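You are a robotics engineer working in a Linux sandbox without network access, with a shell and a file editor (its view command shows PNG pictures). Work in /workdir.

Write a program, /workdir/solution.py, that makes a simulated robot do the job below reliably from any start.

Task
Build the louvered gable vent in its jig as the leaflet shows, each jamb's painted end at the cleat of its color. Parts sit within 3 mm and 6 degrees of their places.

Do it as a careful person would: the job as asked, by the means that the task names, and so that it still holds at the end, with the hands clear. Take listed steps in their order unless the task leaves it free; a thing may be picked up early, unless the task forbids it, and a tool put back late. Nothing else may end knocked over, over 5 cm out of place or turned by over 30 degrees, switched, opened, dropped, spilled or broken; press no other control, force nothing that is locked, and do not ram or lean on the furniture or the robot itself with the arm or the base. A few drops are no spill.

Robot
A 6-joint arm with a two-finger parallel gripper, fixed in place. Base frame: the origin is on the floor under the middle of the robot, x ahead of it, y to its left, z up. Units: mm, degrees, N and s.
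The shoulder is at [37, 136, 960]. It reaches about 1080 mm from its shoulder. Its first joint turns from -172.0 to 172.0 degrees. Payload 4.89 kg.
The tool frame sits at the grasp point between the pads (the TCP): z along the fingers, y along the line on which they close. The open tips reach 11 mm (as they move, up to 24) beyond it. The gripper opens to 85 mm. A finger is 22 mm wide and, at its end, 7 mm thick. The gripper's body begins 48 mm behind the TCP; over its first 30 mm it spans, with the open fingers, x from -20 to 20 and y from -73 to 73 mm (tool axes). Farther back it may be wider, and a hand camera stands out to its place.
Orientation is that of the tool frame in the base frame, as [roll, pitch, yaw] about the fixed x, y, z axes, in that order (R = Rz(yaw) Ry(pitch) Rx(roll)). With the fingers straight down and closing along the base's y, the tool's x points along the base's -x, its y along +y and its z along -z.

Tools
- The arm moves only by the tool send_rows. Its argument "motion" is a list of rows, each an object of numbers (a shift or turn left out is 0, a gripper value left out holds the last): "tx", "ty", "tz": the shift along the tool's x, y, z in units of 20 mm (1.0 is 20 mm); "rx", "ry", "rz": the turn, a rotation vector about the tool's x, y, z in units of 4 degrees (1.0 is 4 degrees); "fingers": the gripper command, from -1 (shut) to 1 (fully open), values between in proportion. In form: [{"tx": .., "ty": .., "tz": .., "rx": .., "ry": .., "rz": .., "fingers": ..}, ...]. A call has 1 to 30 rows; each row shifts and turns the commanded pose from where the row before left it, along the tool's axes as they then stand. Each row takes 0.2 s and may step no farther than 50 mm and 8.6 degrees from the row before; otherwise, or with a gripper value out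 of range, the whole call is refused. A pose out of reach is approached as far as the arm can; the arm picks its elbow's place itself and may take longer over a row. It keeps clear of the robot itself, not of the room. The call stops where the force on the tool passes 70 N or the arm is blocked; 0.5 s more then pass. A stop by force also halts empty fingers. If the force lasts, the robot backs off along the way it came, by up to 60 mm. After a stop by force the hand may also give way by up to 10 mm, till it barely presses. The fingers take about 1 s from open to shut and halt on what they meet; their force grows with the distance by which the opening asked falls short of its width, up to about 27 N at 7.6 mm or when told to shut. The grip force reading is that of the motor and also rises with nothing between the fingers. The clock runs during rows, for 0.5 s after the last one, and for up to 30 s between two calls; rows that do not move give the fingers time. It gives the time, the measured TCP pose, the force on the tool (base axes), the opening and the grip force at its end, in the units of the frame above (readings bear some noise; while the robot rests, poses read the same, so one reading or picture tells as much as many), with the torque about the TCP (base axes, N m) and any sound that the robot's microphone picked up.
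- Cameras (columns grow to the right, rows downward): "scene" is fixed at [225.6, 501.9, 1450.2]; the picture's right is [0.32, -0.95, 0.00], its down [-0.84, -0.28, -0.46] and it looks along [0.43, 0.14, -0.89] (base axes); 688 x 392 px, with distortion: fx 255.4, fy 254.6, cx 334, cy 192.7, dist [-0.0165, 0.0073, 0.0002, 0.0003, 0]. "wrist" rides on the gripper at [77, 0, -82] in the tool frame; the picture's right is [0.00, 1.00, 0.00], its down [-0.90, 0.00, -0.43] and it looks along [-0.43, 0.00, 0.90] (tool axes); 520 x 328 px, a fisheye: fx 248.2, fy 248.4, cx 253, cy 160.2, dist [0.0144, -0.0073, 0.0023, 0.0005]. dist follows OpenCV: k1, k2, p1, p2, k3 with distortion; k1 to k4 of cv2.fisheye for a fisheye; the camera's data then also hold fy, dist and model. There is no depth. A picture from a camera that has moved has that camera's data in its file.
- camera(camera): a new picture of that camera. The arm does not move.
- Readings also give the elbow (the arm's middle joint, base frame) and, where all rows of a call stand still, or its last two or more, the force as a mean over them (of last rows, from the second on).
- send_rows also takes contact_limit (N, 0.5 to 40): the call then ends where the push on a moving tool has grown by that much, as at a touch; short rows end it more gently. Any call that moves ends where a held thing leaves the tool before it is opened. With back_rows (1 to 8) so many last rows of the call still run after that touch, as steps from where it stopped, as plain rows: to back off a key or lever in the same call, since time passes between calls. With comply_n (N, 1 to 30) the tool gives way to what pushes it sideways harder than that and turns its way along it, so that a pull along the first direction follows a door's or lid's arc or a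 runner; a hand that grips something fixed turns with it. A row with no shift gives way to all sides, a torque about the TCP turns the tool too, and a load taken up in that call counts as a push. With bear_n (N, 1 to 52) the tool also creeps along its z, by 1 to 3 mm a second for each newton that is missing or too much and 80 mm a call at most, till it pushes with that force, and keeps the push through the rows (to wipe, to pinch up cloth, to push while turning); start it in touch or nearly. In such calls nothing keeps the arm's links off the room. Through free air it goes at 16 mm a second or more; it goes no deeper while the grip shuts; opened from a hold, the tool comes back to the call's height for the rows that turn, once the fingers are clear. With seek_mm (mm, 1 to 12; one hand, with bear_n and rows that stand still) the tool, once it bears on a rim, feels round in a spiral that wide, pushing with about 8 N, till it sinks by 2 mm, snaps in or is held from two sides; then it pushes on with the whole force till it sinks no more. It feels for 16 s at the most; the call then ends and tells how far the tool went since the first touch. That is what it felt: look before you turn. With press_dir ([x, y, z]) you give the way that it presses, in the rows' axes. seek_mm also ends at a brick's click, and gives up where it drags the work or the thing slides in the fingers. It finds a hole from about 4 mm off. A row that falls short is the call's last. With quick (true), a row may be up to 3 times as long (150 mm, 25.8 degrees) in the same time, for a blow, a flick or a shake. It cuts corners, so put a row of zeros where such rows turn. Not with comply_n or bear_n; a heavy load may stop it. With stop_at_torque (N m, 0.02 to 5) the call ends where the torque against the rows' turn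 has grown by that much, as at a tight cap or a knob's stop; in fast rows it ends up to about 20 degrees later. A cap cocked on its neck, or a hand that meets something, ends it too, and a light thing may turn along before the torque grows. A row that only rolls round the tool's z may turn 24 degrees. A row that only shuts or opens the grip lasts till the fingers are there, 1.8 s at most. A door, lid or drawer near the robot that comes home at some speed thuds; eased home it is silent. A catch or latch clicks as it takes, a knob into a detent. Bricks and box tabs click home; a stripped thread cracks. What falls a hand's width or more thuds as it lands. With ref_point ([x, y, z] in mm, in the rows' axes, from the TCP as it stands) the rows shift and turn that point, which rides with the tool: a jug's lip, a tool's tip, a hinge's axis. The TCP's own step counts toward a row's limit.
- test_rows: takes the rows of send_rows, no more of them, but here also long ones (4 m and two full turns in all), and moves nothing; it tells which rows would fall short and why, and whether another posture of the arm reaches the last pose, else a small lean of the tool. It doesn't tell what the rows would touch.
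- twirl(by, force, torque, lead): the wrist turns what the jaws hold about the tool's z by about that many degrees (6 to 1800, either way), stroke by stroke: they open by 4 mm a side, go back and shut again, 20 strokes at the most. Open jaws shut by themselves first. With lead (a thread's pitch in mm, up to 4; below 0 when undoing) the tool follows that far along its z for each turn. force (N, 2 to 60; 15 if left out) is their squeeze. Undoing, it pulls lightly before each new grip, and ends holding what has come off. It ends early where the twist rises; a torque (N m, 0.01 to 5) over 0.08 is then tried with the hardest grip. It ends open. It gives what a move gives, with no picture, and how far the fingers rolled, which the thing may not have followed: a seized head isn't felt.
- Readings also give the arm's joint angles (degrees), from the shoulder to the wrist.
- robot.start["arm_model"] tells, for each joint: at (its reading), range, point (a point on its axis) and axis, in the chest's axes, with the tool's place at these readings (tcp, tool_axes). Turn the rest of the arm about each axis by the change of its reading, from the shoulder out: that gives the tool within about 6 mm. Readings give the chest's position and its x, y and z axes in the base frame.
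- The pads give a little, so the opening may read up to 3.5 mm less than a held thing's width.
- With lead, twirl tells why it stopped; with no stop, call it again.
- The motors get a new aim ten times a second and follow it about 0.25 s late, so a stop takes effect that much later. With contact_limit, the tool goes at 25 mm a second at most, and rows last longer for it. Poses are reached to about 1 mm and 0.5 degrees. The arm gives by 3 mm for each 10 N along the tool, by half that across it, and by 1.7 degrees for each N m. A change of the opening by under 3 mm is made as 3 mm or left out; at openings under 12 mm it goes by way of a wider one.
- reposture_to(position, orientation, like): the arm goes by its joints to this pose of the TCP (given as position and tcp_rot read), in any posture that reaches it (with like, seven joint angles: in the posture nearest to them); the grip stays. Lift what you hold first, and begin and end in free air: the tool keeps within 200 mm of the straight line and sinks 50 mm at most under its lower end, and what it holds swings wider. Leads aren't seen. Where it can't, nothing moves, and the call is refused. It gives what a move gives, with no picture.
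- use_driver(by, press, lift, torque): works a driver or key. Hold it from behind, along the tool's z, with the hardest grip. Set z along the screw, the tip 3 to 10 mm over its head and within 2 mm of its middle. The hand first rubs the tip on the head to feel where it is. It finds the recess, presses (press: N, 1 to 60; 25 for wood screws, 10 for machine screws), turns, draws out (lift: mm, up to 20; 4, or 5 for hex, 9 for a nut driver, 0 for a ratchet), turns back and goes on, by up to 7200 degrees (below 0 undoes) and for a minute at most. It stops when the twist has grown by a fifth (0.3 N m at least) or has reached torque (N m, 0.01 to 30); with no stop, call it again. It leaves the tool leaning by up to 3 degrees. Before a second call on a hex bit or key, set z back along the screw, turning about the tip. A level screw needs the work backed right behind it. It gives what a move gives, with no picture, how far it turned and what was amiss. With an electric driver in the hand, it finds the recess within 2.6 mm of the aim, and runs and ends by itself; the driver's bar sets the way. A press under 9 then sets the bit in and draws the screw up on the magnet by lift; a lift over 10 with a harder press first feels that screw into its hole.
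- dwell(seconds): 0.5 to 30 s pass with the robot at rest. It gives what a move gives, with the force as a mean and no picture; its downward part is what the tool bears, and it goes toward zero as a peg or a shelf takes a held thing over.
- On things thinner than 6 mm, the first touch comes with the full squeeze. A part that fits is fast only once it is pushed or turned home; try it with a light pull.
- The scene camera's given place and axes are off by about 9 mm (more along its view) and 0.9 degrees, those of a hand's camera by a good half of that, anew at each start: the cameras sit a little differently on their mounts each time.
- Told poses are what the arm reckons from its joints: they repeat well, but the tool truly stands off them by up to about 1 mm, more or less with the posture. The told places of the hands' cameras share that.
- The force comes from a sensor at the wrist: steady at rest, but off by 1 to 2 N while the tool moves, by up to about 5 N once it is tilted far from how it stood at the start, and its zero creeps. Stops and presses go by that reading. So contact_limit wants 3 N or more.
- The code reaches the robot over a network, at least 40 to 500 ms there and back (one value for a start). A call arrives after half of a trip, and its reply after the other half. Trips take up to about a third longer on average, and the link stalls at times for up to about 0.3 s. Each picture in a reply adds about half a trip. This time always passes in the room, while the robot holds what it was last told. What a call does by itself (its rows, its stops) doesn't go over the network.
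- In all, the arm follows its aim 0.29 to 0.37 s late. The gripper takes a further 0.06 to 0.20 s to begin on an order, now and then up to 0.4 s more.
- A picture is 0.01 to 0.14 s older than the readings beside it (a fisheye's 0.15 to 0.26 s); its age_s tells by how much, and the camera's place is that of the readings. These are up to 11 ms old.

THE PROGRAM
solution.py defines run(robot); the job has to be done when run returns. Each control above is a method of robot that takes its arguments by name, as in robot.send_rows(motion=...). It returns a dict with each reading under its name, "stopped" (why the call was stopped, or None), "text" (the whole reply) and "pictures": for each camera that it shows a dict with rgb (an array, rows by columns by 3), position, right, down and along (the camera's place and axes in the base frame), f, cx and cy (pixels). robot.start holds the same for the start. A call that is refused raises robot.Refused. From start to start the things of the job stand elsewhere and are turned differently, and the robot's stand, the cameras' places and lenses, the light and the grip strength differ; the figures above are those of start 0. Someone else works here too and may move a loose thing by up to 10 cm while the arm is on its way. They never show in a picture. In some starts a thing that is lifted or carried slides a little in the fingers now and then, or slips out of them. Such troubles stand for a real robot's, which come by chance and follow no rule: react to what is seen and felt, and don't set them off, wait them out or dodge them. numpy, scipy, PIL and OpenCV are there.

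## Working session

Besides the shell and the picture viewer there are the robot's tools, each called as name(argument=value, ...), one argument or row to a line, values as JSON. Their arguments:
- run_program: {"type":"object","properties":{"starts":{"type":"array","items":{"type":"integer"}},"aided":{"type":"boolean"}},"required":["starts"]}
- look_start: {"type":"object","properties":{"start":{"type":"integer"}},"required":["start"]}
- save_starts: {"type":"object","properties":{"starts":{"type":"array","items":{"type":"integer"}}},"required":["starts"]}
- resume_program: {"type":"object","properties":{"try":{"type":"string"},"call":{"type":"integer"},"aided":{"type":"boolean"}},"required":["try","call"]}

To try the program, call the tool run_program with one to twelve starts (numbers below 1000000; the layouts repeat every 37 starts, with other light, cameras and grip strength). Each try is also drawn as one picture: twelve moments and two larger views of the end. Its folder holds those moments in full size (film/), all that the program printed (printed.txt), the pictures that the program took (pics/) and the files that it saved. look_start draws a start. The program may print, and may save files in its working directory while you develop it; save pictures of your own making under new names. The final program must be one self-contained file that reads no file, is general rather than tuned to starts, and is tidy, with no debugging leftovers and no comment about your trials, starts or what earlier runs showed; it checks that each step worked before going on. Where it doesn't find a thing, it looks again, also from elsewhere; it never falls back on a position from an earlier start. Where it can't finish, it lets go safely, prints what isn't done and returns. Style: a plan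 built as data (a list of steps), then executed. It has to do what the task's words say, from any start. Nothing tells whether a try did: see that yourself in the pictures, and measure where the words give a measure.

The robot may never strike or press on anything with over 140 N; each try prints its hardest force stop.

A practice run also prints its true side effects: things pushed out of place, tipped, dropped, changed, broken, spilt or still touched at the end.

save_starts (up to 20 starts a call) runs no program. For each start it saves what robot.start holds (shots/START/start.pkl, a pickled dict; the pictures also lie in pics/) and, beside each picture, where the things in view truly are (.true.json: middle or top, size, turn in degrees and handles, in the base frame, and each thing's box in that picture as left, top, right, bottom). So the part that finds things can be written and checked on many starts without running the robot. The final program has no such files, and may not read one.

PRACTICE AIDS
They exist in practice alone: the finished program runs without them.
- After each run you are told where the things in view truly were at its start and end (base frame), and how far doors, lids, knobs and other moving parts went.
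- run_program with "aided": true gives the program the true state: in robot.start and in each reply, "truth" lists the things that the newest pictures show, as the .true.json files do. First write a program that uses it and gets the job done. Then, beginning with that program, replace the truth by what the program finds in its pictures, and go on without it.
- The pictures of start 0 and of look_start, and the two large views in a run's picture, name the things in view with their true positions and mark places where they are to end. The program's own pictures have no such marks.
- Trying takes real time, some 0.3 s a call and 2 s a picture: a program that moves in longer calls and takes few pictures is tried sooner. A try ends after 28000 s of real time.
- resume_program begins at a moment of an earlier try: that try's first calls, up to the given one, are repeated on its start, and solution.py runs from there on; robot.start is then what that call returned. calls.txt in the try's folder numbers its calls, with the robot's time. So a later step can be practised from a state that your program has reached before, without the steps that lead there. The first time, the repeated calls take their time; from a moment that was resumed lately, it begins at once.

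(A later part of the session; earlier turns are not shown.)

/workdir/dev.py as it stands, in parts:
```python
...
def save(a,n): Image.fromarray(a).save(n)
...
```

View /workdir/v.png

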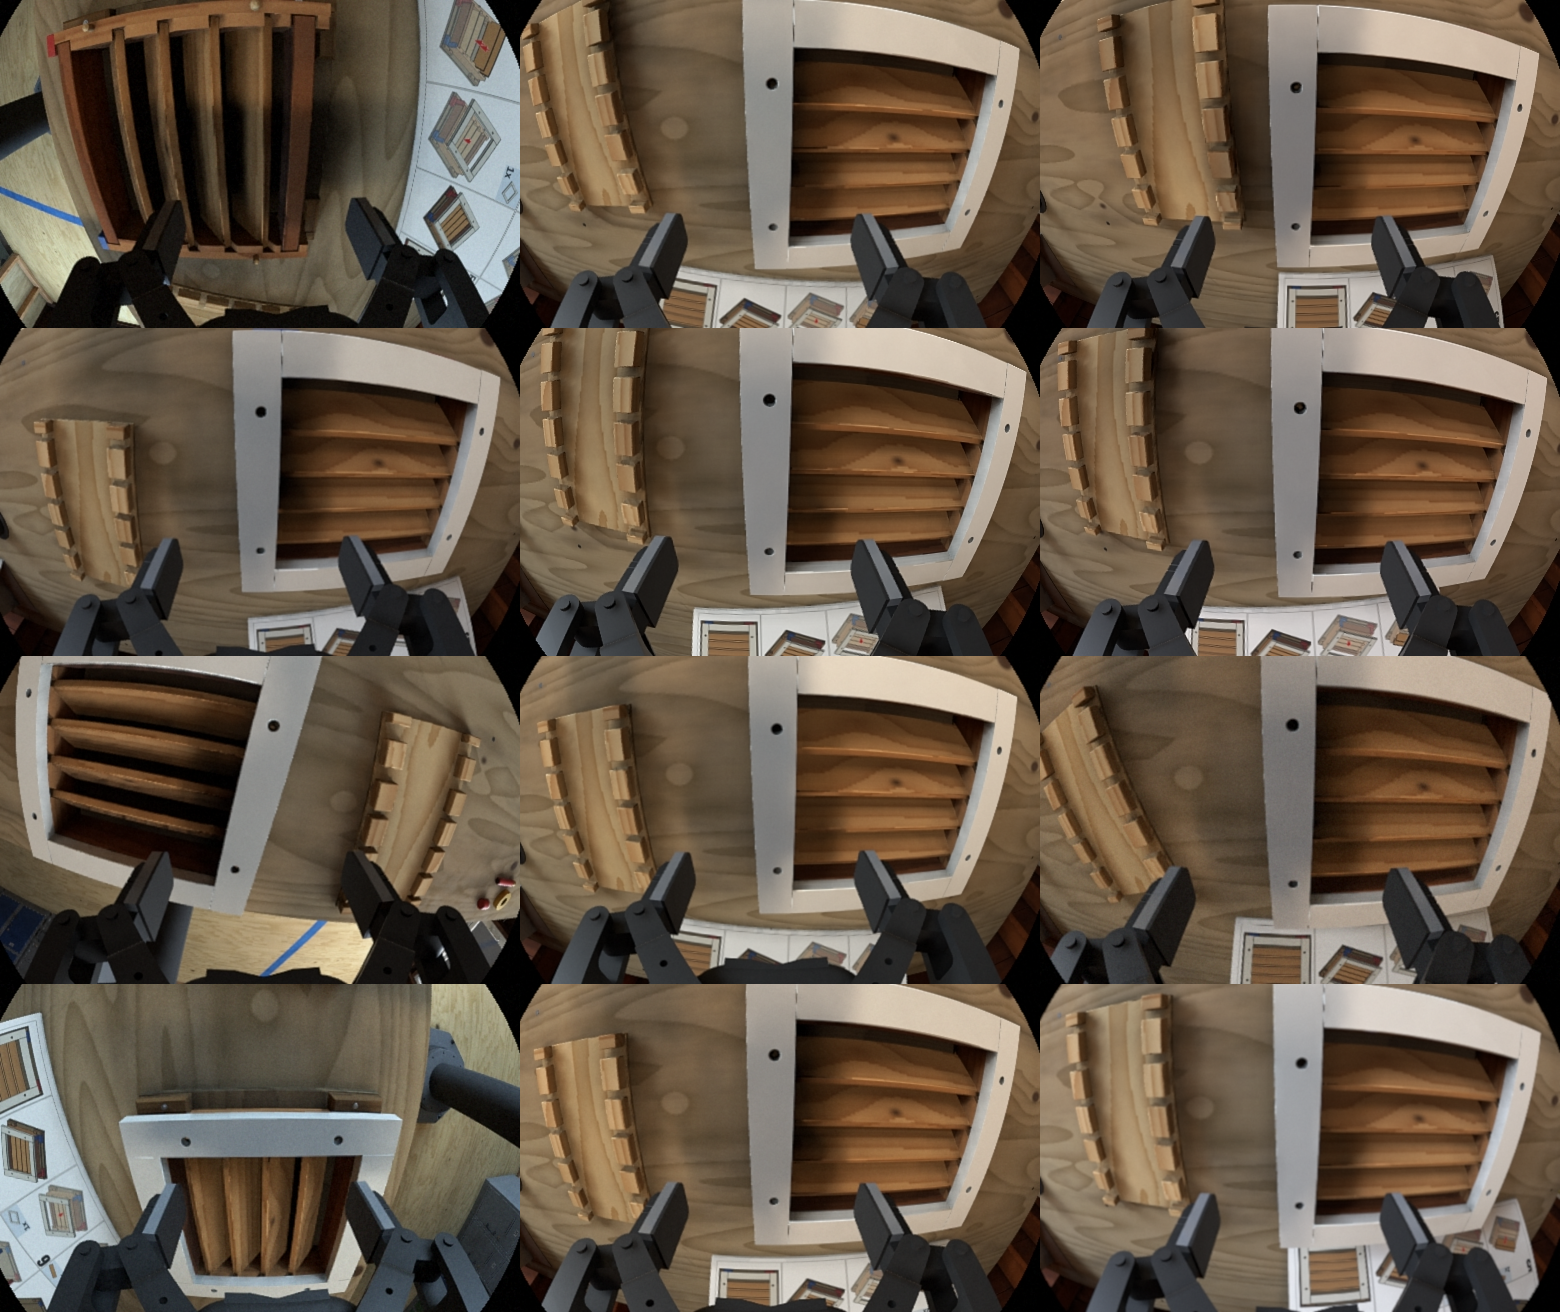

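```bash
cd /workdir && echo 'D2[220]="567,622,785,-47;705,473,785,-47;595,511,781,-47;621,536,781,-47;648,559,781,-47;674,584,781,-47;703,611,783,133;636,547,815,-47"' >> meas2.py && python meas.py | tail -1; python meas.py | awk '{if($6>m)m=$6; if($9>d)d=$9} END{print NR" tries, worst",m,"mm",d,"deg"}'
for r in runs/038_* runs/039_* runs/040_* runs/041_*; do cmp -s solution.py $r/solution.py || echo DIFF $r; grep -v "The vent is built" $r/printed.txt | sed "s|^|$r |;s/; the commanded.*//"; done; python lint.py
python -c "
from PIL import Image
import os
r='runs/041_start220/pics/'
al=sorted(f for f in os.listdir(r) if f.endswith('wrist.png'))
W=Image.new('RGB',(780*2,492))
for i,f in enumerate([al[-6],al[-1]]): W.paste(Image.open(r+f).convert('RGB').resize((780,492),Image.LANCZOS),(780*i,0))
W.save('v.png')"
```

```text
220 8 places; worst mm 1.9 worst deg 0.2
37 tries, worst 1.9 mm 0.8 deg
runs/038_start186 face frame: the fingers met something on their way to the frame
runs/038_start190 face frame: the arm stopped in row 7: the held thing left the tool
runs/038_start191 red tipped jamb: the red jamb was not gripped at the right place
runs/038_start191 red tipped jamb: the red jamb was not gripped at the right place
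runs/038_start191 third slat: the arm stopped in row 5: the held thing left the tool
runs/038_start191 face frame: the arm stopped in row 9: the held thing left the tool
runs/038_start192 face frame: the arm stopped in row 6: the held thing left the tool
runs/039_start198 first slat: the arm stopped in row 6: the held thing left the tool
runs/039_start198 second slat: the arm stopped in row 6: the held thing left the tool
runs/039_start203 blue tipped jamb: the blue jamb slid too far in the fingers
runs/039_start205 second slat: the arm stopped in row 6: the held thing left the tool
runs/039_start206 red tipped jamb: the arm stopped in row 14: the held thing left the tool
runs/039_start206 blue tipped jamb: the arm stopped in row 11: the held thing left the tool
runs/040_start209 blue tipped jamb: the arm stopped in row 12: the held thing left the tool
runs/040_start209 face frame: the arm stopped in row 7: the held thing left the tool
runs/040_start215 face frame: the fingers did not close on the frame
runs/040_start218 fourth slat: the slat was not gripped at the right place
runs/040_start218 fourth slat: the slat was not gripped at the right place
1735 lines
```

View /workdir/v.png

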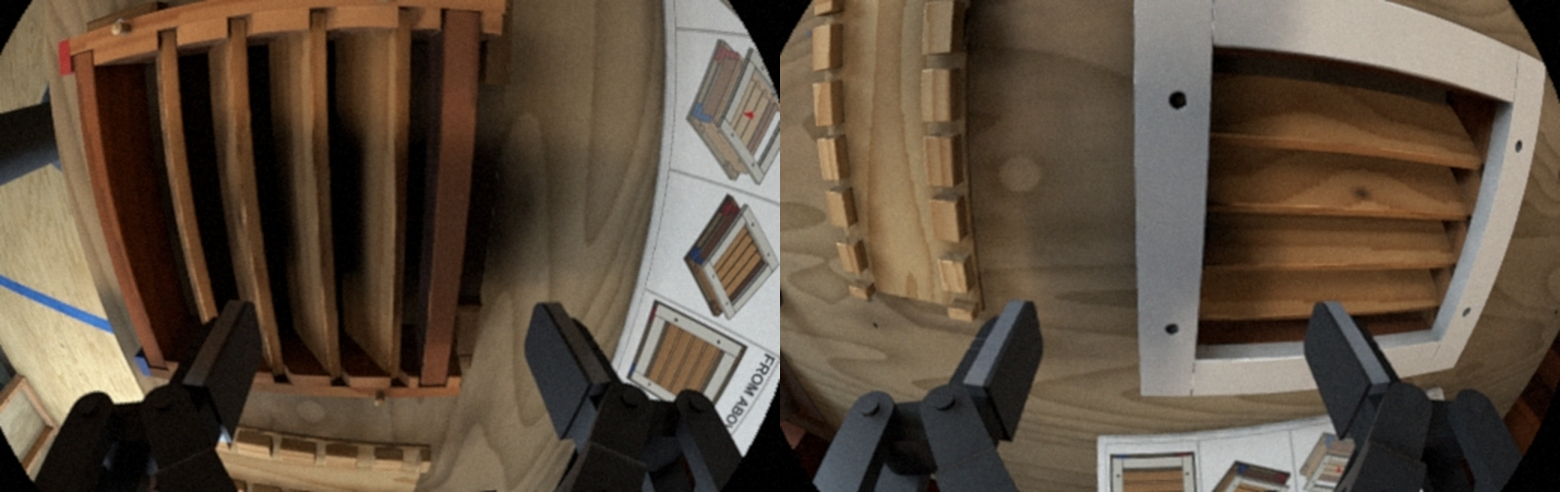

